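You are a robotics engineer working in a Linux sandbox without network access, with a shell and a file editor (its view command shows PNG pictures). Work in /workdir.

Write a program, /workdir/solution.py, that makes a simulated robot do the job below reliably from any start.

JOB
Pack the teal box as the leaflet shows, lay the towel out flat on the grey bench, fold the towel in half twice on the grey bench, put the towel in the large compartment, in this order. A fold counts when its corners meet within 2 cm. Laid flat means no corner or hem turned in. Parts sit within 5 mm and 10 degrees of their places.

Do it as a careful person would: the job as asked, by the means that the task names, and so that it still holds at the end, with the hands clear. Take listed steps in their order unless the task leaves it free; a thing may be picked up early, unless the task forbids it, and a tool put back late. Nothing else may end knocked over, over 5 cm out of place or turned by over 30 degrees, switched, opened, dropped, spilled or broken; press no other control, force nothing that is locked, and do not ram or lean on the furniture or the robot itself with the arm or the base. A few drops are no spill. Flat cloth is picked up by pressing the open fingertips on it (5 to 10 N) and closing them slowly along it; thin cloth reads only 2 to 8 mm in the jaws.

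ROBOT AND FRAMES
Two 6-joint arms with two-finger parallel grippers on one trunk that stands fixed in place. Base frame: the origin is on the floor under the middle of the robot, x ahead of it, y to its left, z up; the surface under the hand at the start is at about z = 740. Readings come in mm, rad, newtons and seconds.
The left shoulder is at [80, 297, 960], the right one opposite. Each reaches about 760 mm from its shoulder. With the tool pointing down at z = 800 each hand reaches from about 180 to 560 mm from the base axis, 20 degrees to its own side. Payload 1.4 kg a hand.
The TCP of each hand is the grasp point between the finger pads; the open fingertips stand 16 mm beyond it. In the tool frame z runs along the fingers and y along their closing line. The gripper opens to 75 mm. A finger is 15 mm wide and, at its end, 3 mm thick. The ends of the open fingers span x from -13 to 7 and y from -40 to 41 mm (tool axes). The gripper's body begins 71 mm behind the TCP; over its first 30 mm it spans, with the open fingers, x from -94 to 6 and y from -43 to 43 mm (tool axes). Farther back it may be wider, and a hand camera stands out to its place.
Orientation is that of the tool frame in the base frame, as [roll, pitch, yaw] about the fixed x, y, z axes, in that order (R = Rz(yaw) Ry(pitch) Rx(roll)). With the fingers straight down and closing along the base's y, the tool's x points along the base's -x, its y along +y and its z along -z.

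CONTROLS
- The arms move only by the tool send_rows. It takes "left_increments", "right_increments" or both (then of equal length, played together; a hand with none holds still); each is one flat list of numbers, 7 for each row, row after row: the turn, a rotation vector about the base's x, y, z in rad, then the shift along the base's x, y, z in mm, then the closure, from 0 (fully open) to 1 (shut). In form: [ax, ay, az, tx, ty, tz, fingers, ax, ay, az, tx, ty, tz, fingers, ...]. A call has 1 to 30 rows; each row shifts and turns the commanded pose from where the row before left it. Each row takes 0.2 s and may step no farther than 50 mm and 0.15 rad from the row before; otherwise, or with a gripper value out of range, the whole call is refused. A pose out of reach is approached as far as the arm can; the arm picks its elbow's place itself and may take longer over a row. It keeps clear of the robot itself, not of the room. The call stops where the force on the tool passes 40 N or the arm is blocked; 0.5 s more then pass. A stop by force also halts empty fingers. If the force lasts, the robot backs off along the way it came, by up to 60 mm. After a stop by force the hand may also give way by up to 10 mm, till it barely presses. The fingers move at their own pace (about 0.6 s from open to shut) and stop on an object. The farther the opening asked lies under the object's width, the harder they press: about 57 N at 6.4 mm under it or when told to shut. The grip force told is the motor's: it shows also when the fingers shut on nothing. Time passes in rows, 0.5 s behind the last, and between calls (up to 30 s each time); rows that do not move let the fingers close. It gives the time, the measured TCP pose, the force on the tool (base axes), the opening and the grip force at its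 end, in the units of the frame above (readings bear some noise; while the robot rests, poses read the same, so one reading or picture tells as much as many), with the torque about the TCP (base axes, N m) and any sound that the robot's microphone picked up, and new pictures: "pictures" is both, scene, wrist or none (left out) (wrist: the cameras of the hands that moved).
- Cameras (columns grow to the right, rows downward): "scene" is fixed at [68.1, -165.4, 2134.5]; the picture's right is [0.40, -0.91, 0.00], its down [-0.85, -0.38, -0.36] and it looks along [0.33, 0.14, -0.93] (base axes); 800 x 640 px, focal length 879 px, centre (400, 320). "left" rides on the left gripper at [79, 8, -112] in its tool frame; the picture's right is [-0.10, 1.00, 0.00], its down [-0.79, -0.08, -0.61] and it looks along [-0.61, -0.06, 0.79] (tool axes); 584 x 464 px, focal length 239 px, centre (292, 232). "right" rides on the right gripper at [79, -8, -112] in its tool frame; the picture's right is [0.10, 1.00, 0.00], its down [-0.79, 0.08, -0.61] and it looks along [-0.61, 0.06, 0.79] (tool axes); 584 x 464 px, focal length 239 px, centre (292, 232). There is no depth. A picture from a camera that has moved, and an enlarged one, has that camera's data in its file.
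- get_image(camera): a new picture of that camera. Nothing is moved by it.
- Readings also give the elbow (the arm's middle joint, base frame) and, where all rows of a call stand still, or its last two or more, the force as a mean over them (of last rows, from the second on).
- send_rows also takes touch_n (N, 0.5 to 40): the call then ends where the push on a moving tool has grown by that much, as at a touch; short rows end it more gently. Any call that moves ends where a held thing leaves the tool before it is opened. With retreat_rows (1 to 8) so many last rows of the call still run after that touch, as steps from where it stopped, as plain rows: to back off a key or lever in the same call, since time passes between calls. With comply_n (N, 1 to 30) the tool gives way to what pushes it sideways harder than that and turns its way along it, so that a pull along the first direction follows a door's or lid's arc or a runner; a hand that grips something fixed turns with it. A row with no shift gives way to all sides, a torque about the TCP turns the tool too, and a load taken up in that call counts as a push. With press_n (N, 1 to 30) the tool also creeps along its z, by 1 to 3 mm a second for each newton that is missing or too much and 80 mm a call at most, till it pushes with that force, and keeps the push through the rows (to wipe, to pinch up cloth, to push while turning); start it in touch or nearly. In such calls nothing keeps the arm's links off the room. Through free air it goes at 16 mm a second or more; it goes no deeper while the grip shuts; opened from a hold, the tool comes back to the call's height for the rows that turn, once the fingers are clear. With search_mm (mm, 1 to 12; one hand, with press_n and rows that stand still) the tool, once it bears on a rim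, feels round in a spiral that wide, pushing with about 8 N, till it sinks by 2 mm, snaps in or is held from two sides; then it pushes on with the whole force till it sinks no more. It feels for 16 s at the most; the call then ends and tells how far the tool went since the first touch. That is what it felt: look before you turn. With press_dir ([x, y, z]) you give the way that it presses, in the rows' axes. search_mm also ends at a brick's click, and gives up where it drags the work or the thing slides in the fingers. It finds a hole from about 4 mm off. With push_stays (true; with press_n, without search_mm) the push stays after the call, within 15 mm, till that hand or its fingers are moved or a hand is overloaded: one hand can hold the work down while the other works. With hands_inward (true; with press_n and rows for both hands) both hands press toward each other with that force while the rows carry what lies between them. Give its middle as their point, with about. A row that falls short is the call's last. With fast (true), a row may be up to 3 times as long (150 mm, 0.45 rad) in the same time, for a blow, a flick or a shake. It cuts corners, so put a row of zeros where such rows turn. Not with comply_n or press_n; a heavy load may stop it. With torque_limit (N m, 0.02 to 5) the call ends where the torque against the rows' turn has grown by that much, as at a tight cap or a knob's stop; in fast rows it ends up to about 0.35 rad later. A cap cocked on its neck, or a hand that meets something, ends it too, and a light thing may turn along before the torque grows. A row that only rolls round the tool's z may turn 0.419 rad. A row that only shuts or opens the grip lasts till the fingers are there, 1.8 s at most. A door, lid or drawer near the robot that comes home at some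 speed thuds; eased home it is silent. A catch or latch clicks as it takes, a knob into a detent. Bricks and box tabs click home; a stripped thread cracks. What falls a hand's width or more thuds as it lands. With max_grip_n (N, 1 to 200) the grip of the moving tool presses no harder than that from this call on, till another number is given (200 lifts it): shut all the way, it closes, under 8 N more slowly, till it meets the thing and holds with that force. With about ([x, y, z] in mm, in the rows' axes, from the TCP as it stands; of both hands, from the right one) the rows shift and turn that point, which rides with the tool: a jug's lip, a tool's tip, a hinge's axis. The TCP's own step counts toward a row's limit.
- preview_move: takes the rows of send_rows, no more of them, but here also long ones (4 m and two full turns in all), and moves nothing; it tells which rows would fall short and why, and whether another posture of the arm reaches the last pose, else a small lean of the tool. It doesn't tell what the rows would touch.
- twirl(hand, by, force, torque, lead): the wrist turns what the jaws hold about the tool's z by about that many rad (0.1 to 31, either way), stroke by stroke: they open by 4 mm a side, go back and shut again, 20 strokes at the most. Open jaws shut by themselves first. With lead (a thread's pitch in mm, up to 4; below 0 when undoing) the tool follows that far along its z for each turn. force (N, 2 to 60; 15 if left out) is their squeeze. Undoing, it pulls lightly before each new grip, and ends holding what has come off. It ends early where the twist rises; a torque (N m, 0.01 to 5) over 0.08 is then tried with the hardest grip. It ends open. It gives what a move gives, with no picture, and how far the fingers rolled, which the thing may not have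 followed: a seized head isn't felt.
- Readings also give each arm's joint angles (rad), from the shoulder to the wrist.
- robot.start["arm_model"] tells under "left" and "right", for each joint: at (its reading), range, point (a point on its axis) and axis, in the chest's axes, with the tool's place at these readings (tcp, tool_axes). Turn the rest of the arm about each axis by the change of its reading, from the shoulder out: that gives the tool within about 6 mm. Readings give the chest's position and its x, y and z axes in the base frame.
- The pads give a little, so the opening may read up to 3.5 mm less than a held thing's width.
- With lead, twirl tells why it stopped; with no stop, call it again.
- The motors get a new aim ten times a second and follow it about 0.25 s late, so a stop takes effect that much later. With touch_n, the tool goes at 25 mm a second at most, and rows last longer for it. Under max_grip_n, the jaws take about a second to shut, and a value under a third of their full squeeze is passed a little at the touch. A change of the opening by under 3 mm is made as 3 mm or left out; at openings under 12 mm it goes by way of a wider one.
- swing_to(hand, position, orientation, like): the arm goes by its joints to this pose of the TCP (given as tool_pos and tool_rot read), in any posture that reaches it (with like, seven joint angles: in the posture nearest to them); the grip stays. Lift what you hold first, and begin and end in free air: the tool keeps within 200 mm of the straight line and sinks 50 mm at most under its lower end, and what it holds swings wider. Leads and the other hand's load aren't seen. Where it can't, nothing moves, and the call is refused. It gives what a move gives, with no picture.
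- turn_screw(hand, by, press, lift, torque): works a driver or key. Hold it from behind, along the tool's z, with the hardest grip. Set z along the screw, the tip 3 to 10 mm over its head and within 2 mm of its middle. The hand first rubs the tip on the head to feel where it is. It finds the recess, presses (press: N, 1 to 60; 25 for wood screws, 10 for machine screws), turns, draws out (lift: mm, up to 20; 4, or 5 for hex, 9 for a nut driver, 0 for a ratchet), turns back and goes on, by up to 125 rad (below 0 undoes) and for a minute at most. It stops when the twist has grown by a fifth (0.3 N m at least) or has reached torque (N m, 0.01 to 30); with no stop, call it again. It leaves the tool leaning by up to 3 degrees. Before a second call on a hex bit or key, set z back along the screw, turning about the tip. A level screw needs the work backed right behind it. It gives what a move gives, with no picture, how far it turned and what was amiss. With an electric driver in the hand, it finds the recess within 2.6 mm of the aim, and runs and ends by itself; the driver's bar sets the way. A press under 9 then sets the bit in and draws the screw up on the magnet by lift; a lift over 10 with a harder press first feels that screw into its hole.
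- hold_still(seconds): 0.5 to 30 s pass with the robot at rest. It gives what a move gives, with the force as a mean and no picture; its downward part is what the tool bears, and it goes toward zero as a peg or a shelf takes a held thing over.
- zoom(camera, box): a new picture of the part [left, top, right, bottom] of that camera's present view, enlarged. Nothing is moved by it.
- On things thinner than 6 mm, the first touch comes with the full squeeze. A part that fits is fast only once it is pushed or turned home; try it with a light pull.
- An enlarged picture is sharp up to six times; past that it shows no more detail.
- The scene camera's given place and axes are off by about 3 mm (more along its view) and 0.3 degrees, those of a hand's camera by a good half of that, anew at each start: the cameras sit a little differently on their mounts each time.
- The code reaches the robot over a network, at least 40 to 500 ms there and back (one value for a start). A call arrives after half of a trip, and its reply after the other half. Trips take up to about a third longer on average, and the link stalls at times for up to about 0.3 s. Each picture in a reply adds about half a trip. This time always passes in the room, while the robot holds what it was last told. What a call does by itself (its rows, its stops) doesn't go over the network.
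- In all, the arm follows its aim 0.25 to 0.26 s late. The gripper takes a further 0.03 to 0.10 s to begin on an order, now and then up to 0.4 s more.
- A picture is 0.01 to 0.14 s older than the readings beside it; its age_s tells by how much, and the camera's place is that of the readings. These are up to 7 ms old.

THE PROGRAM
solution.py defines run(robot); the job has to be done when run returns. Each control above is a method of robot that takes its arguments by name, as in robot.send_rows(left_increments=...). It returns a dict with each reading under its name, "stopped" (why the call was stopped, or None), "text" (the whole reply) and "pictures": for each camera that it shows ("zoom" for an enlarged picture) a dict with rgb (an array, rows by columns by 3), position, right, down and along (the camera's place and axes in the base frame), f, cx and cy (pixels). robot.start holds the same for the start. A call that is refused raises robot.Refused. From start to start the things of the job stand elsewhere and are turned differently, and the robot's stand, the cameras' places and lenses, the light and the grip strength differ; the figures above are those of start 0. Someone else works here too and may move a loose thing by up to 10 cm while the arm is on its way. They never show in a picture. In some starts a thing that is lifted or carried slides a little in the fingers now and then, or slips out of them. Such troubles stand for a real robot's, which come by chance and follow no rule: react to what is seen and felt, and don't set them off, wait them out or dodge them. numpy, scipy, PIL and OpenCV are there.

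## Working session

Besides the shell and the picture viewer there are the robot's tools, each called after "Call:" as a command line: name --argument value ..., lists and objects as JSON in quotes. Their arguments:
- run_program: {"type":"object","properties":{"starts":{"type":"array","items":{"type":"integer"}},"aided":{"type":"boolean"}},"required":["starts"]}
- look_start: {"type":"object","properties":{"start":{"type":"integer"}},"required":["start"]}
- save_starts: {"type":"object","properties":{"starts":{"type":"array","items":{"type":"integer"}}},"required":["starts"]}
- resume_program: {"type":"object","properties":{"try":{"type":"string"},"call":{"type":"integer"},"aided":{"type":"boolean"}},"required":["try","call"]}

Start 0 reads:
t: 0.0
left_tool_pos: [361.6, 239.5, 955.2]
left_tool_rot: [-3.136, 0.0, 3.133]
left_ft_force: [0.7, -0.5, 0.5]
left_torque: [0.0, 0.0, -0.02]
left_width: 74.9
left_gripper_force: 0.0
left_joint angles: [0.173, 0.305, 0.0, 1.571, 1.265, 1.566, 0.164]
left_elbow: [158.0, 283.0, 1211.7]
right_tool_pos: [267.4, -61.5, 954.8]
right_tool_rot: [-3.133, 0.011, -3.126]
right_ft_force: [0.1, 0.4, -0.5]
right_torque: [0.0, 0.02, -0.02]
right_width: 74.9
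right_gripper_force: 0.1
right_joint angles: [0.768, 0.288, 0.0, 1.593, 1.26, 1.585, 0.752]
right_elbow: [128.0, -234.0, 1212.9]
chest position: [-0.1, 0.1, 960.0]
chest axes: [[1.0, 0.0004, 0.0], [-0.0004, 1.0, 0.0], [0.0, 0.0, 1.0]]
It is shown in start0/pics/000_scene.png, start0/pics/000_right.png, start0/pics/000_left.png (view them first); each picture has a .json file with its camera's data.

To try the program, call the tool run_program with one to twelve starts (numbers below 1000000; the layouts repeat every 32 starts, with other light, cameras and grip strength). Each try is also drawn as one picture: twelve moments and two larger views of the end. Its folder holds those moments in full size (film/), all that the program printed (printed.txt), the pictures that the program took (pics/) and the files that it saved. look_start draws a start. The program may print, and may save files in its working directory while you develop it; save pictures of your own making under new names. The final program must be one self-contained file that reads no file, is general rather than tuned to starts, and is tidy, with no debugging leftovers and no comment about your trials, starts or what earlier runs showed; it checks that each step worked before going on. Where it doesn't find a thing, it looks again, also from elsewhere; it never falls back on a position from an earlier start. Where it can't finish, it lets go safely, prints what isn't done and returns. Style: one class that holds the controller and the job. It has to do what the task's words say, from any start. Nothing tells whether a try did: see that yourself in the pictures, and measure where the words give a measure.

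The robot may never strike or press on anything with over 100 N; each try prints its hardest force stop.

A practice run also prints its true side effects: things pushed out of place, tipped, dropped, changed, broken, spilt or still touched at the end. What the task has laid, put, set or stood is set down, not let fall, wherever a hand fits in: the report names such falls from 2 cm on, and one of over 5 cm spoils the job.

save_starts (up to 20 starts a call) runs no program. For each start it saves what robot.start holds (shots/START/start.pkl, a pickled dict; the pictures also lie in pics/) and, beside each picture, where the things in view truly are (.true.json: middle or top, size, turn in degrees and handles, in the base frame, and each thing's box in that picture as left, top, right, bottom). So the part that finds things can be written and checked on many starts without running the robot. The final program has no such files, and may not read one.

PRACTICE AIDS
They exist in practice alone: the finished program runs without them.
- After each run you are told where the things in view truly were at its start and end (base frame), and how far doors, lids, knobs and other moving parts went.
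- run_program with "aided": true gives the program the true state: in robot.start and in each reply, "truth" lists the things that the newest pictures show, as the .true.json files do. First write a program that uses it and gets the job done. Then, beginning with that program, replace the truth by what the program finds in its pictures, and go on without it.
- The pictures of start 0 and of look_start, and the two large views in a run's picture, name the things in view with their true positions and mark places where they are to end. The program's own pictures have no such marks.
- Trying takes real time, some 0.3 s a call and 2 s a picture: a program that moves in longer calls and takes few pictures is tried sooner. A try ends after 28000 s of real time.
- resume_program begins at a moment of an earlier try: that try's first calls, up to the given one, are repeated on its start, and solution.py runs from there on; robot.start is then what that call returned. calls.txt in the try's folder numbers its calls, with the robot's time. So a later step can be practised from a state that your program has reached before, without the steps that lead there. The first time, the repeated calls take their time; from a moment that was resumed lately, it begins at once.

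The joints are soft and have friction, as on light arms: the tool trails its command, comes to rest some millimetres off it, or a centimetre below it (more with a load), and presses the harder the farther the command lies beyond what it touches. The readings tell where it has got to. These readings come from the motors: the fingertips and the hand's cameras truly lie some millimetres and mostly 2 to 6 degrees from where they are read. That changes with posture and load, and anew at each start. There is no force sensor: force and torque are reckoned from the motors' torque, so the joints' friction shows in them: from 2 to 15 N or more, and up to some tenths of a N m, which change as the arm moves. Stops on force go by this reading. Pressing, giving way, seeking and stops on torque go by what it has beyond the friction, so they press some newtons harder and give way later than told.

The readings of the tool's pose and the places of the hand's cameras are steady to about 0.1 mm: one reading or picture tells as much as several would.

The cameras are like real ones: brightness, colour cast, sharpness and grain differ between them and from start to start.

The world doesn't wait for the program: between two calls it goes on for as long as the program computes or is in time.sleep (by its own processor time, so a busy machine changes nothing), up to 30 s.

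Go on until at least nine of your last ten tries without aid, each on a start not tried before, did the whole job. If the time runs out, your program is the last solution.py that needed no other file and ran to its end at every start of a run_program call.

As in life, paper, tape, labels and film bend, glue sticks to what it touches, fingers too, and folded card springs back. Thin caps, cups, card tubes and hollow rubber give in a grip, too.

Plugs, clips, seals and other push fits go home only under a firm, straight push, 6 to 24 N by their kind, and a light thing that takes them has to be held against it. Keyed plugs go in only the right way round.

```bash
cd /workdir; ls -laR . | head -50; cat start0/pics/*.json; nproc; free -g; python3 -V
```

```text
.:
total 16
drwxr-xr-x  4 agent agent 4096 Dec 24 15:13 .
drwxr-xr-x 22 root  root  4096 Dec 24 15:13 ..
drwxr-xr-x  2 agent agent 4096 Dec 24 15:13 pics
drwxr-xr-x  3 agent agent 4096 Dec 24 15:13 start0

./pics:
total 8
drwxr-xr-x 2 agent agent 4096 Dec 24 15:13 .
drwxr-xr-x 4 agent agent 4096 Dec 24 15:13 ..

./start0:
total 12
drwxr-xr-x 3 agent agent 4096 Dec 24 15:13 .
drwxr-xr-x 4 agent agent 4096 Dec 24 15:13 ..
drwxr-xr-x 2 agent agent 4096 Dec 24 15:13 pics

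./start0/pics:
total 1448
drwxr-xr-x 2 agent agent   4096 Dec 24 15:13 .
drwxr-xr-x 3 agent agent   4096 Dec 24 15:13 ..
-rw-r--r-- 1 agent agent    197 Jan  1  1970 000_left.json
-rw-r--r-- 1 agent agent 398617 Jan  1  1970 000_left.png
-rw-r--r-- 1 agent agent    197 Jan  1  1970 000_right.json
-rw-r--r-- 1 agent agent 293073 Jan  1  1970 000_right.png
-rw-r--r-- 1 agent agent    196 Jan  1  1970 000_scene.json
-rw-r--r-- 1 agent agent 764377 Jan  1  1970 000_scene.png
{"position": [282.1, 248.8, 1068.2], "right": [0.1058, 0.9944, -0.0042], "down": [0.7871, -0.0812, 0.6115], "along": [0.6077, -0.068, -0.7913], "f": 239.1, "cx": 292.0, "cy": 232.0, "age_s": 0.017}{"position": [187.2, -68.6, 1066.1], "right": [-0.1137, 0.9935, -0.0088], "down": [0.7797, 0.0946, 0.6189], "along": [0.6157, 0.0636, -0.7854], "f": 239.1, "cx": 292.0, "cy": 232.0, "age_s": 0.049}{"position": [68.1, -165.4, 2134.5], "right": [0.4047, -0.9144, 0.0], "down": [-0.8542, -0.3781, -0.3568], "along": [0.3263, 0.1444, -0.9342], "f": 879.2, "cx": 400.0, "cy": 320.0, "age_s": 0.022}2
               total        used        free      shared  buff/cache   available
Mem:               3           0           3           0           0           3
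Swap:              0           0           0
Python 3.13.15
```

View /workdir/start0/pics/000_scene.png

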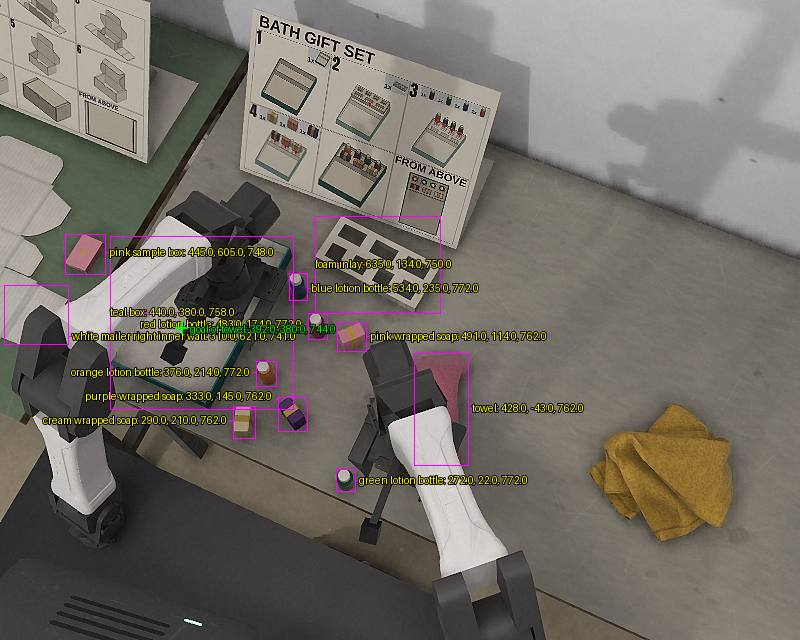

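View /workdir/start0/pics/000_right.png

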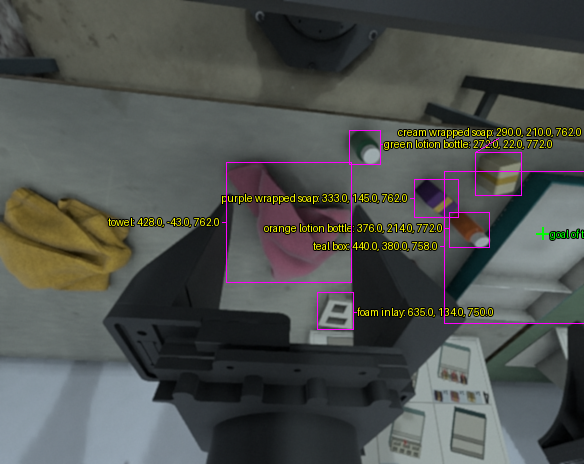

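View /workdir/start0/pics/000_left.png

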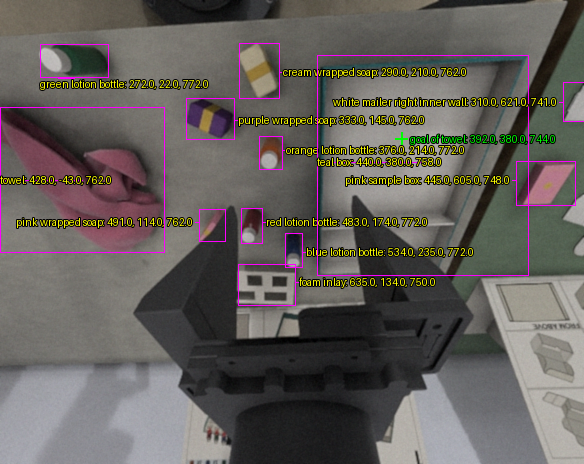

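Call:
save_starts --starts '[0,1,2,3,4,5,6,7,8,9,10,11,12,13,14,15]'

```text
shots/0: start.pkl, pics/000_scene.true.json, pics/000_right.true.json, pics/000_left.true.json
shots/1: start.pkl, pics/000_scene.true.json, pics/000_right.true.json, pics/000_left.true.json
shots/2: start.pkl, pics/000_scene.true.json, pics/000_right.true.json, pics/000_left.true.json
shots/3: start.pkl, pics/000_scene.true.json, pics/000_right.true.json, pics/000_left.true.json
shots/4: start.pkl, pics/000_scene.true.json, pics/000_right.true.json, pics/000_left.true.json
shots/5: start.pkl, pics/000_scene.true.json, pics/000_right.true.json, pics/000_left.true.json
shots/6: start.pkl, pics/000_scene.true.json, pics/000_right.true.json, pics/000_left.true.json
shots/7: start.pkl, pics/000_scene.true.json, pics/000_right.true.json, pics/000_left.true.json
shots/8: start.pkl, pics/000_scene.true.json, pics/000_right.true.json, pics/000_left.true.json
shots/9: start.pkl, pics/000_scene.true.json, pics/000_right.true.json, pics/000_left.true.json
shots/10: start.pkl, pics/000_scene.true.json, pics/000_right.true.json, pics/000_left.true.json
shots/11: start.pkl, pics/000_scene.true.json, pics/000_right.true.json, pics/000_left.true.json
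shots/12: start.pkl, pics/000_scene.true.json, pics/000_right.true.json, pics/000_left.true.json
shots/13: start.pkl, pics/000_scene.true.json, pics/000_right.true.json, pics/000_left.true.json
shots/14: start.pkl, pics/000_scene.true.json, pics/000_right.true.json, pics/000_left.true.json
shots/15: start.pkl, pics/000_scene.true.json, pics/000_right.true.json, pics/000_left.true.json
```

Call:
look_start --start 1

```text
t: 0.0
left_tool_pos: [305.7, 134.7, 998.8]
left_tool_rot: [-3.13, -0.004, 3.135]
left_ft_force: [-1.0, 0.2, 0.3]
left_torque: [-0.01, 0.0, 0.02]
left_width: 74.9
left_gripper_force: 0.1
left_joint angles: [0.513, 0.237, 0.0, 1.485, 1.417, 1.559, 0.506]
left_elbow: [131.0, 260.0, 1217.0]
right_tool_pos: [251.5, -99.4, 1020.8]
right_tool_rot: [3.134, -0.012, -3.128]
right_ft_force: [0.4, 0.8, -0.1]
right_torque: [0.01, -0.01, 0.0]
right_width: 74.9
right_gripper_force: 0.1
right_joint angles: [0.7, 0.157, 0.0, 1.496, 1.494, 1.557, 0.686]
right_elbow: [107.1, -259.8, 1221.1]
chest position: [0.1, -0.0, 960.0]
chest axes: [[1.0, 0.0, 0.0], [0.0, 1.0, 0.0], [0.0, 0.0, 1.0]]
pictures: runs/002_start1/pics/000_scene.png, runs/002_start1/pics/000_right.png, runs/002_start1/pics/000_left.png
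```

Call:
save_starts --starts '[16,17,18,19,20,21,22,23,24,25,26,27,28,29,30,31]'

```text
shots/16: start.pkl, pics/000_scene.true.json, pics/000_right.true.json, pics/000_left.true.json
shots/17: start.pkl, pics/000_scene.true.json, pics/000_right.true.json, pics/000_left.true.json
shots/18: start.pkl, pics/000_scene.true.json, pics/000_right.true.json, pics/000_left.true.json
shots/19: start.pkl, pics/000_scene.true.json, pics/000_right.true.json, pics/000_left.true.json
shots/20: start.pkl, pics/000_scene.true.json, pics/000_right.true.json, pics/000_left.true.json
shots/21: start.pkl, pics/000_scene.true.json, pics/000_right.true.json, pics/000_left.true.json
shots/22: start.pkl, pics/000_scene.true.json, pics/000_right.true.json, pics/000_left.true.json
shots/23: start.pkl, pics/000_scene.true.json, pics/000_right.true.json, pics/000_left.true.json
shots/24: start.pkl, pics/000_scene.true.json, pics/000_right.true.json, pics/000_left.true.json
shots/25: start.pkl, pics/000_scene.true.json, pics/000_right.true.json, pics/000_left.true.json
shots/26: start.pkl, pics/000_scene.true.json, pics/000_right.true.json, pics/000_left.true.json
shots/27: start.pkl, pics/000_scene.true.json, pics/000_right.true.json, pics/000_left.true.json
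shots/28: start.pkl, pics/000_scene.true.json, pics/000_right.true.json, pics/000_left.true.json
shots/29: start.pkl, pics/000_scene.true.json, pics/000_right.true.json, pics/000_left.true.json
shots/30: start.pkl, pics/000_scene.true.json, pics/000_right.true.json, pics/000_left.true.json
shots/31: start.pkl, pics/000_scene.true.json, pics/000_right.true.json, pics/000_left.true.json
```

```bash
cd /workdir; ls -R shots/0; cat shots/0/pics/000_scene.true.json; echo; python3 -c "
import pickle
s=pickle.load(open('shots/0/start.pkl','rb'))
for k,v in s.items():
    if k=='pictures':
        for c,p in v.items(): print(c,{a:(b.shape if hasattr(b,'shape') else b) for a,b in p.items()})
    else: print(k,repr(v))
"; pip list 2>/dev/null; which gcc g++ cc
```

```text
shots/0:
pics
start.pkl

shots/0/pics:
000_left.json
000_left.png
000_left.true.json
000_right.json
000_right.png
000_right.true.json
000_scene.json
000_scene.png
000_scene.true.json
{"time_s": 0.0, "things": [{"name": "foam inlay", "centre": [635.0, 134.0, 750.0], "size": [197.0, 90.0, 20.0], "yaw": 85.0, "tilt": 0, "foot_top_z": [740.0, 760.0], "box": [315, 216, 440, 313]}, {"name": "orange lotion bottle", "centre": [376.0, 214.0, 772.0], "size": [26.0, 26.0, 64.0], "yaw": 136.0, "tilt": 0, "foot_top_z": [740.0, 804.0], "box": [256, 361, 276, 386]}, {"name": "blue lotion bottle", "centre": [534.0, 235.0, 772.0], "size": [26.0, 26.0, 64.0], "yaw": -24.0, "tilt": 0, "foot_top_z": [740.0, 804.0], "box": [289, 273, 307, 300]}, {"name": "green lotion bottle", "centre": [272.0, 22.0, 772.0], "size": [26.0, 26.0, 64.0], "yaw": -104.0, "tilt": 0, "foot_top_z": [740.0, 804.0], "box": [336, 469, 355, 491]}, {"name": "red lotion bottle", "centre": [483.0, 174.0, 772.0], "size": [26.0, 26.0, 64.0], "yaw": 137.0, "tilt":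 0, "foot_top_z": [740.0, 804.0], "box": [308, 313, 327, 339]}, {"name": "purple wrapped soap", "centre": [333.0, 145.0, 762.0], "size": [42.0, 24.0, 44.0], "yaw": 62.0, "tilt": 0, "foot_top_z": [740.0, 784.0], "box": [278, 397, 307, 431]}, {"name": "pink wrapped soap", "centre": [491.0, 114.0, 762.0], "size": [42.0, 24.0, 44.0], "yaw": 138.0, "tilt": 0, "foot_top_z": [740.0, 784.0], "box": [337, 322, 366, 351]}, {"name": "cream wrapped soap", "centre": [290.0, 210.0, 762.0], "size": [42.0, 24.0, 44.0], "yaw": 22.0, "tilt": 0, "foot_top_z": [740.0, 784.0], "box": [233, 406, 255, 438]}, {"name": "towel", "centre": [428.0, -43.0, 762.0], "corners": [[365.0, 23.0, 766.0], [333.0, -156.0, 744.0], [538.0, -64.0, 750.0], [455.0, 34.0, 743.0]], "top_z": 795.0, "own_corners": [[413.0, 33.0, 766.0], [473.0, -33.0, 743.0], [455.0, 34.0, 743.0], [333.0, -156.0, 744.0]], "lies_open": 0.27, "box": [414, 353, 468, 465]}, {"name": "grey bench", "top": [595.0, -230.0, 740.0], "size": [1500.0, 680.0], "yaw": -90.0}, {"name": "large compartment", "top": [392.0, 380.0, 744.0], "size": [198.0, 198.0], "yaw": -90.0}, {"name": "teal box", "centre": [440.0, 380.0, 758.0], "size": [206.0, 302.0, 36.0], "yaw": -90.0, "tilt": 0, "foot_top_z": [740.0, 776.0], "box": [110, 236, 293, 409]}, {"name": "pink sample box", "centre": [445.0, 605.0, 748.0], "size": [60.0, 40.0, 17.0], "yaw": 0.0, "tilt": 0, "foot_top_z": [740.0, 757.0], "box": [65, 234, 105, 274]}, {"name": "white mailer right inner wall", "centre": [310.0, 621.0, 741.0], "handles": [[310.0, 598.0, 741.0]], "moves": "turns", "axis": [-1.0, 0.0, 0.0], "pivot": [310.0, 652.0, 741.0], "now": 0.0, "shut_open": [90.0, 0.0], "box": [4, 285, 68, 344]}]}
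stopped None
text 't: 0.0\nleft_tool_pos: [361.6, 239.5, 955.2]\nleft_tool_rot: [-3.136, 0.0, 3.133]\nleft_ft_force: [0.7, -0.5, 0.5]\nleft_torque: [0.0, 0.0, -0.02]\nleft_width: 74.9\nleft_gripper_force: 0.0\nleft_joint angles: [0.173, 0.305, 0.0, 1.571, 1.265, 1.566, 0.164]\nleft_elbow: [158.0, 283.0, 1211.7]\nright_tool_pos: [267.4, -61.5, 954.8]\nright_tool_rot: [-3.133, 0.011, -3.126]\nright_ft_force: [0.1, 0.4, -0.5]\nright_torque: [0.0, 0.02, -0.02]\nright_width: 74.9\nright_gripper_force: 0.1\nright_joint angles: [0.768, 0.288, 0.0, 1.593, 1.26, 1.585, 0.752]\nright_elbow: [128.0, -234.0, 1212.9]\nchest position: [-0.1, 0.1, 960.0]\nchest axes: [[1.0, 0.0004, 0.0], [-0.0004, 1.0, 0.0], [0.0, 0.0, 1.0]]'
t 0.0
left_tool_pos [361.6, 239.5, 955.2]
left_tool_rot [-3.136, 0.0, 3.133]
left_ft_force [0.7, -0.5, 0.5]
left_torque [0.0, 0.0, -0.02]
left_width 74.9
left_gripper_force 0.0
left_joint angles [0.173, 0.305, 0.0, 1.571, 1.265, 1.566, 0.164]
left_elbow [158.0, 283.0, 1211.7]
right_tool_pos [267.4, -61.5, 954.8]
right_tool_rot [-3.133, 0.011, -3.126]
right_ft_force [0.1, 0.4, -0.5]
right_torque [0.0, 0.02, -0.02]
right_width 74.9
right_gripper_force 0.1
right_joint angles [0.768, 0.288, 0.0, 1.593, 1.26, 1.585, 0.752]
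right_elbow [128.0, -234.0, 1212.9]
chest position [-0.1, 0.1, 960.0]
chest axes [[1.0, 0.0004, 0.0], [-0.0004, 1.0, 0.0], [0.0, 0.0, 1.0]]
scene {'position': (3,), 'right': (3,), 'down': (3,), 'along': (3,), 'f': 879.2, 'cx': 400.0, 'cy': 320.0, 'age_s': 0.022, 'rgb': (640, 800, 3)}
right {'position': (3,), 'right': (3,), 'down': (3,), 'along': (3,), 'f': 239.1, 'cx': 292.0, 'cy': 232.0, 'age_s': 0.049, 'rgb': (464, 584, 3)}
left {'position': (3,), 'right': (3,), 'down': (3,), 'along': (3,), 'f': 239.1, 'cx': 292.0, 'cy': 232.0, 'age_s': 0.017, 'rgb': (464, 584, 3)}
arm_model {'left': {'at': [0.17209, 0.30473, 0.0, 1.57062, 1.26571, 1.56608, 0.16371], 'range': [[-2.58309, 3.01942], [-1.53589, 2.05949], [0.0, 0.0], [0.03491, 3.05433], [-1.53589, 1.53589], [0.03491, 3.10669], [-2.05949, 2.05949]], 'point': [[60.0, 300.0, -40.9], [79.7, 296.5, 0.0], [79.7, 296.5, 0.0], [157.7, 283.0, 251.8], [405.7, 239.9, 235.6], [444.7, 233.1, 161.6], [405.8, 239.7, 126.3]], 'axis': [[0.0, 0.0, -1.0], [0.1713, 0.9852, 0.0], [0.0, 0.0, 0.0], [0.1713, 0.9852, 0.0], [0.1713, 0.9852, 0.0], [0.9852, -0.1713, 0.0006], [0.0002, 0.0047, 1.0]], 'slides': [False, False, False, False, False, False, False], 'tcp': [361.7, 239.5, -4.7], 'tool_axes': [[-1.0, 0.0085, 0.0002], [0.0085, 1.0, -0.0047], [-0.0002, -0.0047, -1.0]]}, 'right': {'at': [0.76742, 0.2878, 0.0, 1.59261, 1.25943, 1.58406, 0.75154], 'range': [[-2.58309, 3.01942], [-1.53589, 2.05949], [0.0, 0.0], [0.03491, 3.05433], [-1.53589, 1.53589], [0.03491, 3.10669], [-2.05949, 2.05949]], 'point': [[60.0, -300.0, -40.9], [74.4, -286.1, 0.0], [74.4, -286.1, 0.0], [128.3, -234.1, 253.1], [309.4, -59.4, 235.6], [337.9, -31.9, 161.7], [309.9, -59.6, 126.3]], 'axis': [[0.0, 0.0, 1.0], [-0.6943, 0.7197, 0.0], [0.0, 0.0, 0.0], [-0.6943, 0.7197, 0.0], [-0.6943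, 0.7197, 0.0], [-0.7197, -0.6943, -0.0016], [0.0104, -0.0084, -0.9999]], 'slides': [False, False, False, False, False, False, False], 'tcp': [267.3, -61.4, -5.1], 'tool_axes': [[-0.9998, -0.016, -0.0103], [-0.0159, 0.9998, -0.0086], [0.0104, -0.0084, -0.9999]]}}which: no gcc in (/usr/local/sbin:/usr/local/bin:/usr/sbin:/usr/bin:/sbin:/bin)
which: no g++ in (/usr/local/sbin:/usr/local/bin:/usr/sbin:/usr/bin:/sbin:/bin)
which: no cc in (/usr/local/sbin:/usr/local/bin:/usr/sbin:/usr/bin:/sbin:/bin)
```

View /workdir/runs/002_start1/pics/000_scene.png

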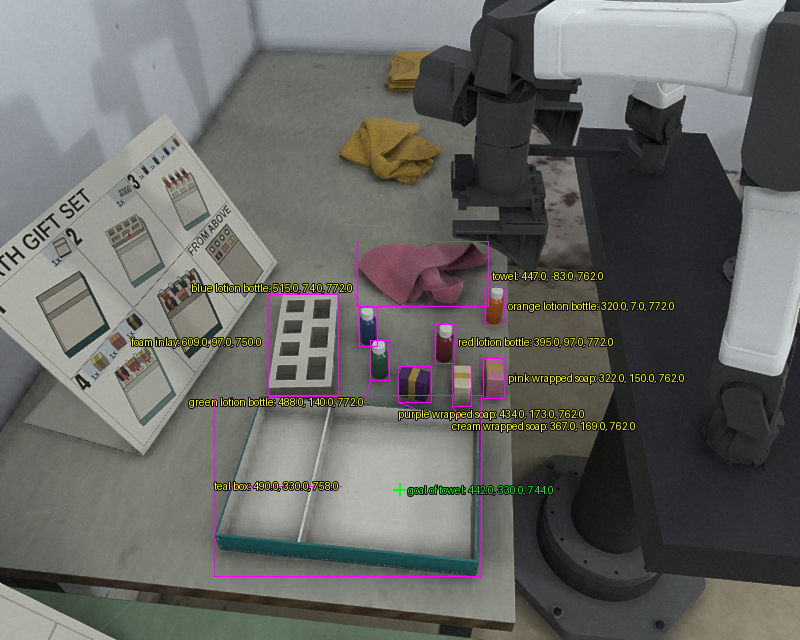

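```bash
cd /workdir; python3 - <<'E'
import json
for s in range(32):
    T={}
    for c in ('scene','left','right'):
        for t in json.load(open(f'shots/{s}/pics/000_{c}.true.json'))['things']: T[t['name']]=t
    print(s,end=' ')
    for n,t in T.items():
        if n in('teal box','foam inlay','grey bench'): print(n[:4],t.get('centre',t.get('top')),t['size'],t['yaw'],end=' | ')
    print()
    print('    ',[(n.split()[0][:3],[int(v) for v in t['centre'][:2]]) for n,t in T.items() if 'bottle' in n or 'soap' in n], 'towel',T.get('towel',{}).get('centre'),T.get('towel',{}).get('lies_open'), [n for n in T if not any(k in n for k in ('bottle','soap','towel','teal','foam','grey','large'))])
E
```

```text
0 foam [635.0, 134.0, 750.0] [197.0, 90.0, 20.0] 85.0 | grey [595.0, -230.0, 740.0] [1500.0, 680.0] -90.0 | teal [440.0, 380.0, 758.0] [206.0, 302.0, 36.0] -90.0 | 
     [('ora', [376, 214]), ('blu', [534, 235]), ('gre', [272, 22]), ('red', [483, 174]), ('pur', [333, 145]), ('pin', [491, 114]), ('cre', [290, 210])] towel [428.0, -43.0, 762.0] 0.27 ['pink sample box', 'white mailer right inner wall']
1 foam [609.0, 97.0, 750.0] [197.0, 90.0, 20.0] -83.0 | grey [645.0, -280.0, 740.0] [1500.0, 680.0] -90.0 | teal [490.0, 330.0, 758.0] [206.0, 302.0, 36.0] -90.0 | 
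     [('ora', [320, 7]), ('blu', [515, 74]), ('gre', [488, 140]), ('red', [395, 97]), ('pur', [434, 173]), ('pin', [322, 150]), ('cre', [367, 169])] towel [447.0, -83.0, 762.0] 0.24 []
2 foam [504.0, 175.0, 750.0] [197.0, 90.0, 20.0] -83.0 | grey [545.0, -180.0, 740.0] [1500.0, 680.0] -90.0 | teal [390.0, 430.0, 758.0] [206.0, 302.0, 36.0] -90.0 | 
     [('ora', [201, 158]), ('blu', [697, 61]), ('gre', [307, 171]), ('red', [402, 244]), ('pur', [396, 187]), ('pin', [621, 288]), ('cre', [267, 285])] towel [438.0, -42.0, 764.0] 0.22 ['yellow t-shirt']
3 foam [653.0, 183.0, 750.0] [197.0, 90.0, 20.0] -96.0 | grey [645.0, -130.0, 740.0] [1500.0, 680.0] -90.0 | teal [490.0, 480.0, 758.0] [206.0, 302.0, 36.0] -90.0 | 
     [('ora', [333, 217]), ('blu', [550, 219]), ('gre', [477, 215]), ('red', [394, 243]), ('pur', [452, 308]), ('pin', [550, 294]), ('cre', [394, 306])] towel [462.0, 58.0, 764.0] 0.22 []
4 foam [605.0, 157.0, 750.0] [197.0, 90.0, 20.0] -90.0 | grey [645.0, -230.0, 740.0] [1500.0, 680.0] -90.0 | teal [490.0, 380.0, 758.0] [206.0, 302.0, 36.0] -90.0 | 
     [('ora', [372, 134]), ('blu', [670, 6]), ('gre', [486, 138]), ('red', [424, 134]), ('pur', [434, 226]), ('pin', [516, 213]), ('cre', [380, 204])] towel [462.0, -67.0, 762.0] 0.24 []
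5 foam [618.0, 186.0, 750.0] [197.0, 90.0, 20.0] 97.0 | grey [595.0, -180.0, 740.0] [1500.0, 680.0] -90.0 | teal [440.0, 430.0, 758.0] [206.0, 302.0, 36.0] -90.0 | 
     [('ora', [375, 230]), ('blu', [341, 160]), ('gre', [338, 275]), ('red', [256, 100]), ('pur', [449, 184]), ('pin', [519, 203]), ('cre', [274, 248])] towel [412.0, -41.0, 762.0] 0.23 []
6 foam [535.0, 145.0, 750.0] [197.0, 90.0, 20.0] -90.0 | grey [545.0, -230.0, 740.0] [1500.0, 680.0] -90.0 | teal [390.0, 380.0, 758.0] [206.0, 302.0, 36.0] -90.0 | 
     [('ora', [456, 113]), ('blu', [233, 205]), ('gre', [221, 31]), ('red', [246, 136]), ('pur', [301, 147]), ('pin', [359, 119]), ('cre', [315, 223])] towel [371.0, -77.0, 763.0] 0.24 ['gift box leaflet', 'pink sample box']
7 foam [506.0, 109.0, 750.0] [197.0, 90.0, 20.0] -90.0 | grey [545.0, -280.0, 740.0] [1500.0, 680.0] -90.0 | teal [390.0, 330.0, 758.0] [206.0, 302.0, 36.0] -90.0 | 
     [('ora', [280, 64]), ('blu', [610, 125]), ('gre', [241, 158]), ('red', [305, 135]), ('pur', [350, 165]), ('pin', [385, 103]), ('cre', [412, 181])] towel [370.0, -147.0, 762.0] 0.26 ['yellow t-shirt']
8 foam [610.0, -97.0, 750.0] [197.0, 90.0, 20.0] 81.0 | grey [595.0, -330.0, 740.0] [1500.0, 680.0] -90.0 | teal [440.0, 280.0, 758.0] [206.0, 302.0, 36.0] -90.0 | 
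     [('ora', [313, 56]), ('blu', [508, 26]), ('gre', [451, 30]), ('red', [391, 20]), ('pur', [427, 146]), ('pin', [484, 125]), ('cre', [407, 89])] towel [428.0, -143.0, 762.0] 0.27 ['yellow t-shirt', 'white mailer right inner wall', 'pink sample box']
9 foam [567.0, 250.0, 750.0] [197.0, 90.0, 20.0] 93.0 | grey [545.0, -130.0, 740.0] [1500.0, 680.0] -90.0 | teal [390.0, 480.0, 758.0] [206.0, 302.0, 36.0] -90.0 | 
     [('ora', [211, 177]), ('blu', [391, 236]), ('gre', [228, 296]), ('red', [457, 306]), ('pur', [458, 247]), ('pin', [388, 326]), ('cre', [265, 230])] towel [378.0, 57.0, 762.0] 0.27 ['yellow t-shirt']
10 foam [608.0, 109.0, 750.0] [197.0, 90.0, 20.0] -85.0 | grey [595.0, -230.0, 740.0] [1500.0, 680.0] -90.0 | teal [440.0, 380.0, 758.0] [206.0, 302.0, 36.0] -90.0 | 
     [('ora', [286, 119]), ('blu', [499, 126]), ('gre', [507, 190]), ('red', [379, 154]), ('pur', [397, 223]), ('pin', [454, 223]), ('cre', [283, 234])] towel [439.0, -82.0, 763.0] 0.24 []
11 foam [535.0, 145.0, 750.0] [197.0, 90.0, 20.0] -90.0 | grey [545.0, -230.0, 740.0] [1500.0, 680.0] -90.0 | teal [390.0, 380.0, 758.0] [206.0, 302.0, 36.0] -90.0 | 
     [('ora', [277, 134]), ('blu', [443, 150]), ('gre', [616, 37]), ('red', [391, 164]), ('pur', [387, 222]), ('pin', [449, 218]), ('cre', [296, 208])] towel [411.0, -87.0, 761.0] 0.26 ['pink sample box']
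12 foam [636.0, 63.0, 750.0] [197.0, 90.0, 20.0] -89.0 | grey [645.0, -280.0, 740.0] [1500.0, 680.0] -90.0 | teal [490.0, 330.0, 758.0] [206.0, 302.0, 36.0] -90.0 | 
     [('ora', [347, 80]), ('blu', [451, 100]), ('gre', [384, 138]), ('red', [318, 190]), ('pur', [321, 28]), ('pin', [527, 105]), ('cre', [465, 184])] towel [450.0, -136.0, 764.0] 0.22 ['white mailer right inner wall', 'pink sample box']
13 foam [635.0, 195.0, 750.0] [197.0, 90.0, 20.0] -90.0 | grey [645.0, -180.0, 740.0] [1500.0, 680.0] -90.0 | teal [490.0, 430.0, 758.0] [206.0, 302.0, 36.0] -90.0 | 
     [('ora', [375, 201]), ('blu', [318, 107]), ('gre', [711, 201]), ('red', [321, 281]), ('pur', [428, 163]), ('pin', [548, 237]), ('cre', [429, 280])] towel [478.0, 7.0, 762.0] 0.27 []
14 foam [556.0, 191.0, 750.0] [197.0, 90.0, 20.0] -91.0 | grey [545.0, -180.0, 740.0] [1500.0, 680.0] -90.0 | teal [390.0, 430.0, 758.0] [206.0, 302.0, 36.0] -90.0 | 
     [('ora', [279, 181]), ('blu', [452, 275]), ('gre', [418, 217]), ('red', [217, 141]), ('pur', [343, 161]), ('pin', [357, 236]), ('cre', [240, 286])] towel [417.0, -34.0, 762.0] 0.25 ['gift box leaflet', 'pink sample box']
15 foam [540.0, 119.0, 750.0] [197.0, 90.0, 20.0] -91.0 | grey [545.0, -230.0, 740.0] [1500.0, 680.0] -90.0 | teal [390.0, 380.0, 758.0] [206.0, 302.0, 36.0] -90.0 | 
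     [('ora', [230, 82]), ('blu', [622, 44]), ('gre', [319, 164]), ('red', [230, 228]), ('pur', [370, 231]), ('pin', [436, 171]), ('cre', [244, 172])] towel [384.0, -100.0, 761.0] 0.24 ['pink sample box']
16 foam [631.0, 28.0, 750.0] [197.0, 90.0, 20.0] -88.0 | grey [645.0, -330.0, 740.0] [1500.0, 680.0] -90.0 | teal [490.0, 280.0, 758.0] [206.0, 302.0, 36.0] -90.0 | 
     [('ora', [486, 87]), ('blu', [530, 31]), ('gre', [541, 84]), ('red', [488, 136]), ('pur', [408, 114]), ('pin', [716, -67]), ('cre', [338, 99])] towel [481.0, -121.0, 763.0] 0.24 ['white mailer right inner wall']
17 foam [533.0, 82.0, 750.0] [197.0, 90.0, 20.0] -98.0 | teal [390.0, 330.0, 758.0] [206.0, 302.0, 36.0] -90.0 | 
     [('ora', [196, 20]), ('blu', [442, 63]), ('gre', [427, 127]), ('red', [333, 47]), ('pur', [343, 134]), ('pin', [411, 175]), ('cre', [247, 175])] towel [433.0, -145.0, 761.0] 0.25 ['white mailer right inner wall', 'white mailer right wall top', 'pink sample box', 'white mailer right outer wall', 'white mailer right front ear']
18 foam [654.0, 134.0, 750.0] [197.0, 90.0, 20.0] -96.0 | grey [645.0, -230.0, 740.0] [1500.0, 680.0] -90.0 | teal [490.0, 380.0, 758.0] [206.0, 302.0, 36.0] -90.0 | 
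     [('ora', [369, 141]), ('blu', [444, 213]), ('gre', [491, 113]), ('red', [317, 89]), ('pur', [428, 111]), ('pin', [550, 189]), ('cre', [351, 211])] towel [465.0, -103.0, 761.0] 0.23 ['white mailer right inner wall']
19 foam [585.0, 127.0, 750.0] [197.0, 90.0, 20.0] -84.0 | grey [595.0, -230.0, 740.0] [1500.0, 680.0] -90.0 | teal [440.0, 380.0, 758.0] [206.0, 302.0, 36.0] -90.0 | 
     [('ora', [392, 231]), ('blu', [462, 122]), ('gre', [333, 233]), ('red', [277, 175]), ('pur', [400, 142]), ('pin', [464, 226]), ('cre', [326, 112])] towel [448.0, -71.0, 762.0] 0.25 []
20 foam [546.0, 94.0, 750.0] [197.0, 90.0, 20.0] -97.0 | grey [545.0, -280.0, 740.0] [1500.0, 680.0] -90.0 | teal [390.0, 330.0, 758.0] [206.0, 302.0, 36.0] -90.0 | 
     [('ora', [262, 113]), ('blu', [457, 63]), ('gre', [338, 81]), ('red', [301, 168]), ('pur', [367, 173]), ('pin', [439, 162]), ('cre', [241, 179])] towel [370.0, -124.0, 763.0] 0.23 ['gift box leaflet', 'pink sample box']
21 foam [596.0, -48.0, 750.0] [197.0, 90.0, 20.0] -99.0 | grey [595.0, -330.0, 740.0] [1500.0, 680.0] -90.0 | teal [440.0, 280.0, 758.0] [206.0, 302.0, 36.0] -90.0 | 
     [('ora', [462, 114]), ('blu', [470, 12]), ('gre', [695, 63]), ('red', [272, -31]), ('pur', [384, 108]), ('pin', [408, 29]), ('cre', [301, 128])] towel [428.0, -143.0, 762.0] 0.27 []
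22 foam [618.0, 113.0, 750.0] [197.0, 90.0, 20.0] -91.0 | grey [595.0, -230.0, 740.0] [1500.0, 680.0] -90.0 | teal [440.0, 380.0, 758.0] [206.0, 302.0, 36.0] -90.0 | 
     [('ora', [265, 234]), ('blu', [313, 112]), ('gre', [492, 182]), ('red', [363, 129]), ('pur', [387, 186]), ('pin', [515, 124]), ('cre', [328, 195])] towel [450.0, -68.0, 762.0] 0.23 ['yellow t-shirt']
23 foam [609.0, 199.0, 750.0] [197.0, 90.0, 20.0] -96.0 | grey [595.0, -180.0, 740.0] [1500.0, 680.0] -90.0 | teal [440.0, 430.0, 758.0] [206.0, 302.0, 36.0] -90.0 | 
     [('ora', [410, 178]), ('blu', [501, 172]), ('gre', [380, 231]), ('red', [308, 284]), ('pur', [416, 291]), ('pin', [490, 269]), ('cre', [322, 203])] towel [417.0, -48.0, 762.0] 0.23 ['pink sample box']
24 foam [587.0, 208.0, 750.0] [197.0, 90.0, 20.0] -90.0 | grey [595.0, -180.0, 740.0] [1500.0, 680.0] -90.0 | teal [440.0, 430.0, 758.0] [206.0, 302.0, 36.0] -90.0 | 
     [('ora', [318, 242]), ('blu', [267, 188]), ('gre', [671, 121]), ('red', [410, 231]), ('pur', [511, 189]), ('pin', [467, 261]), ('cre', [418, 177])] towel [418.0, 5.0, 762.0] 0.24 []
25 foam [585.0, 195.0, 750.0] [197.0, 90.0, 20.0] -90.0 | grey [595.0, -180.0, 740.0] [1500.0, 680.0] -90.0 | teal [440.0, 430.0, 758.0] [206.0, 302.0, 36.0] -90.0 | 
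     [('ora', [501, 232]), ('blu', [493, 163]), ('gre', [425, 219]), ('red', [306, 187]), ('pur', [361, 263]), ('pin', [472, 291]), ('cre', [362, 196])] towel [424.0, -17.0, 763.0] 0.22 []
26 foam [608.0, 55.0, 750.0] [197.0, 90.0, 20.0] -100.0 | grey [595.0, -280.0, 740.0] [1500.0, 680.0] -90.0 | teal [440.0, 330.0, 758.0] [206.0, 302.0, 36.0] -90.0 | 
     [('ora', [268, 87]), ('blu', [414, 108]), ('gre', [270, -13]), ('red', [387, 168]), ('pur', [348, 81]), ('pin', [471, 68]), ('cre', [270, 163])] towel [428.0, -151.0, 763.0] 0.24 ['yellow t-shirt']
27 foam [612.0, 96.0, 750.0] [197.0, 90.0, 20.0] -98.0 | grey [595.0, -280.0, 740.0] [1500.0, 680.0] -90.0 | teal [440.0, 330.0, 758.0] [206.0, 302.0, 36.0] -90.0 | 
     [('ora', [279, 67]), ('blu', [695, -74]), ('gre', [504, 80]), ('red', [401, 187]), ('pur', [312, 144]), ('pin', [365, 70]), ('cre', [414, 133])] towel [408.0, -94.0, 764.0] 0.22 []
28 foam [635.0, 95.0, 750.0] [197.0, 90.0, 20.0] -90.0 | grey [645.0, -280.0, 740.0] [1500.0, 680.0] -90.0 | 
     [('ora', [380, 117]), ('blu', [532, 101]), ('gre', [720, 146]), ('red', [490, 186]), ('pur', [552, 175]), ('pin', [337, 63]), ('cre', [434, 164])] towel [469.0, -142.0, 762.0] 0.23 ['white mailer right inner wall', 'white mailer right wall top', 'white mailer right front ear', 'white mailer right outer wall', 'white mailer right back ear']
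29 foam [537.0, 42.0, 750.0] [197.0, 90.0, 20.0] -86.0 | grey [545.0, -330.0, 740.0] [1500.0, 680.0] -90.0 | teal [390.0, 280.0, 758.0] [206.0, 302.0, 36.0] -90.0 | 
     [('ora', [327, 77]), ('blu', [213, 29]), ('gre', [332, 21]), ('red', [269, 45]), ('pur', [402, 122]), ('pin', [245, 127]), ('cre', [442, 47])] towel [430.0, -171.0, 763.0] 0.23 ['gift box leaflet']
30 foam [498.0, 170.0, 750.0] [197.0, 90.0, 20.0] -88.0 | grey [495.0, -180.0, 740.0] [1500.0, 680.0] -90.0 | teal [340.0, 430.0, 758.0] [206.0, 302.0, 36.0] -90.0 | 
     [('ora', [176, 182]), ('blu', [398, 187]), ('gre', [369, 237]), ('red', [312, 273]), ('pur', [304, 175]), ('pin', [237, 261]), ('cre', [174, 242])] towel [290.0, -27.0, 762.0] 0.24 ['yellow t-shirt', 'gift box leaflet']
31 foam [512.0, 97.0, 750.0] [197.0, 90.0, 20.0] -73.0 | grey [495.0, -230.0, 740.0] [1500.0, 680.0] -90.0 | teal [340.0, 380.0, 758.0] [206.0, 302.0, 36.0] -90.0 | 
     [('ora', [204, 123]), ('blu', [384, 117]), ('gre', [172, 244]), ('red', [308, 190]), ('pur', [244, 192]), ('pin', [389, 204]), ('cre', [326, 123])] towel [333.0, -61.0, 762.0] 0.23 ['yellow t-shirt', 'gift box leaflet', 'pink sample box']
```

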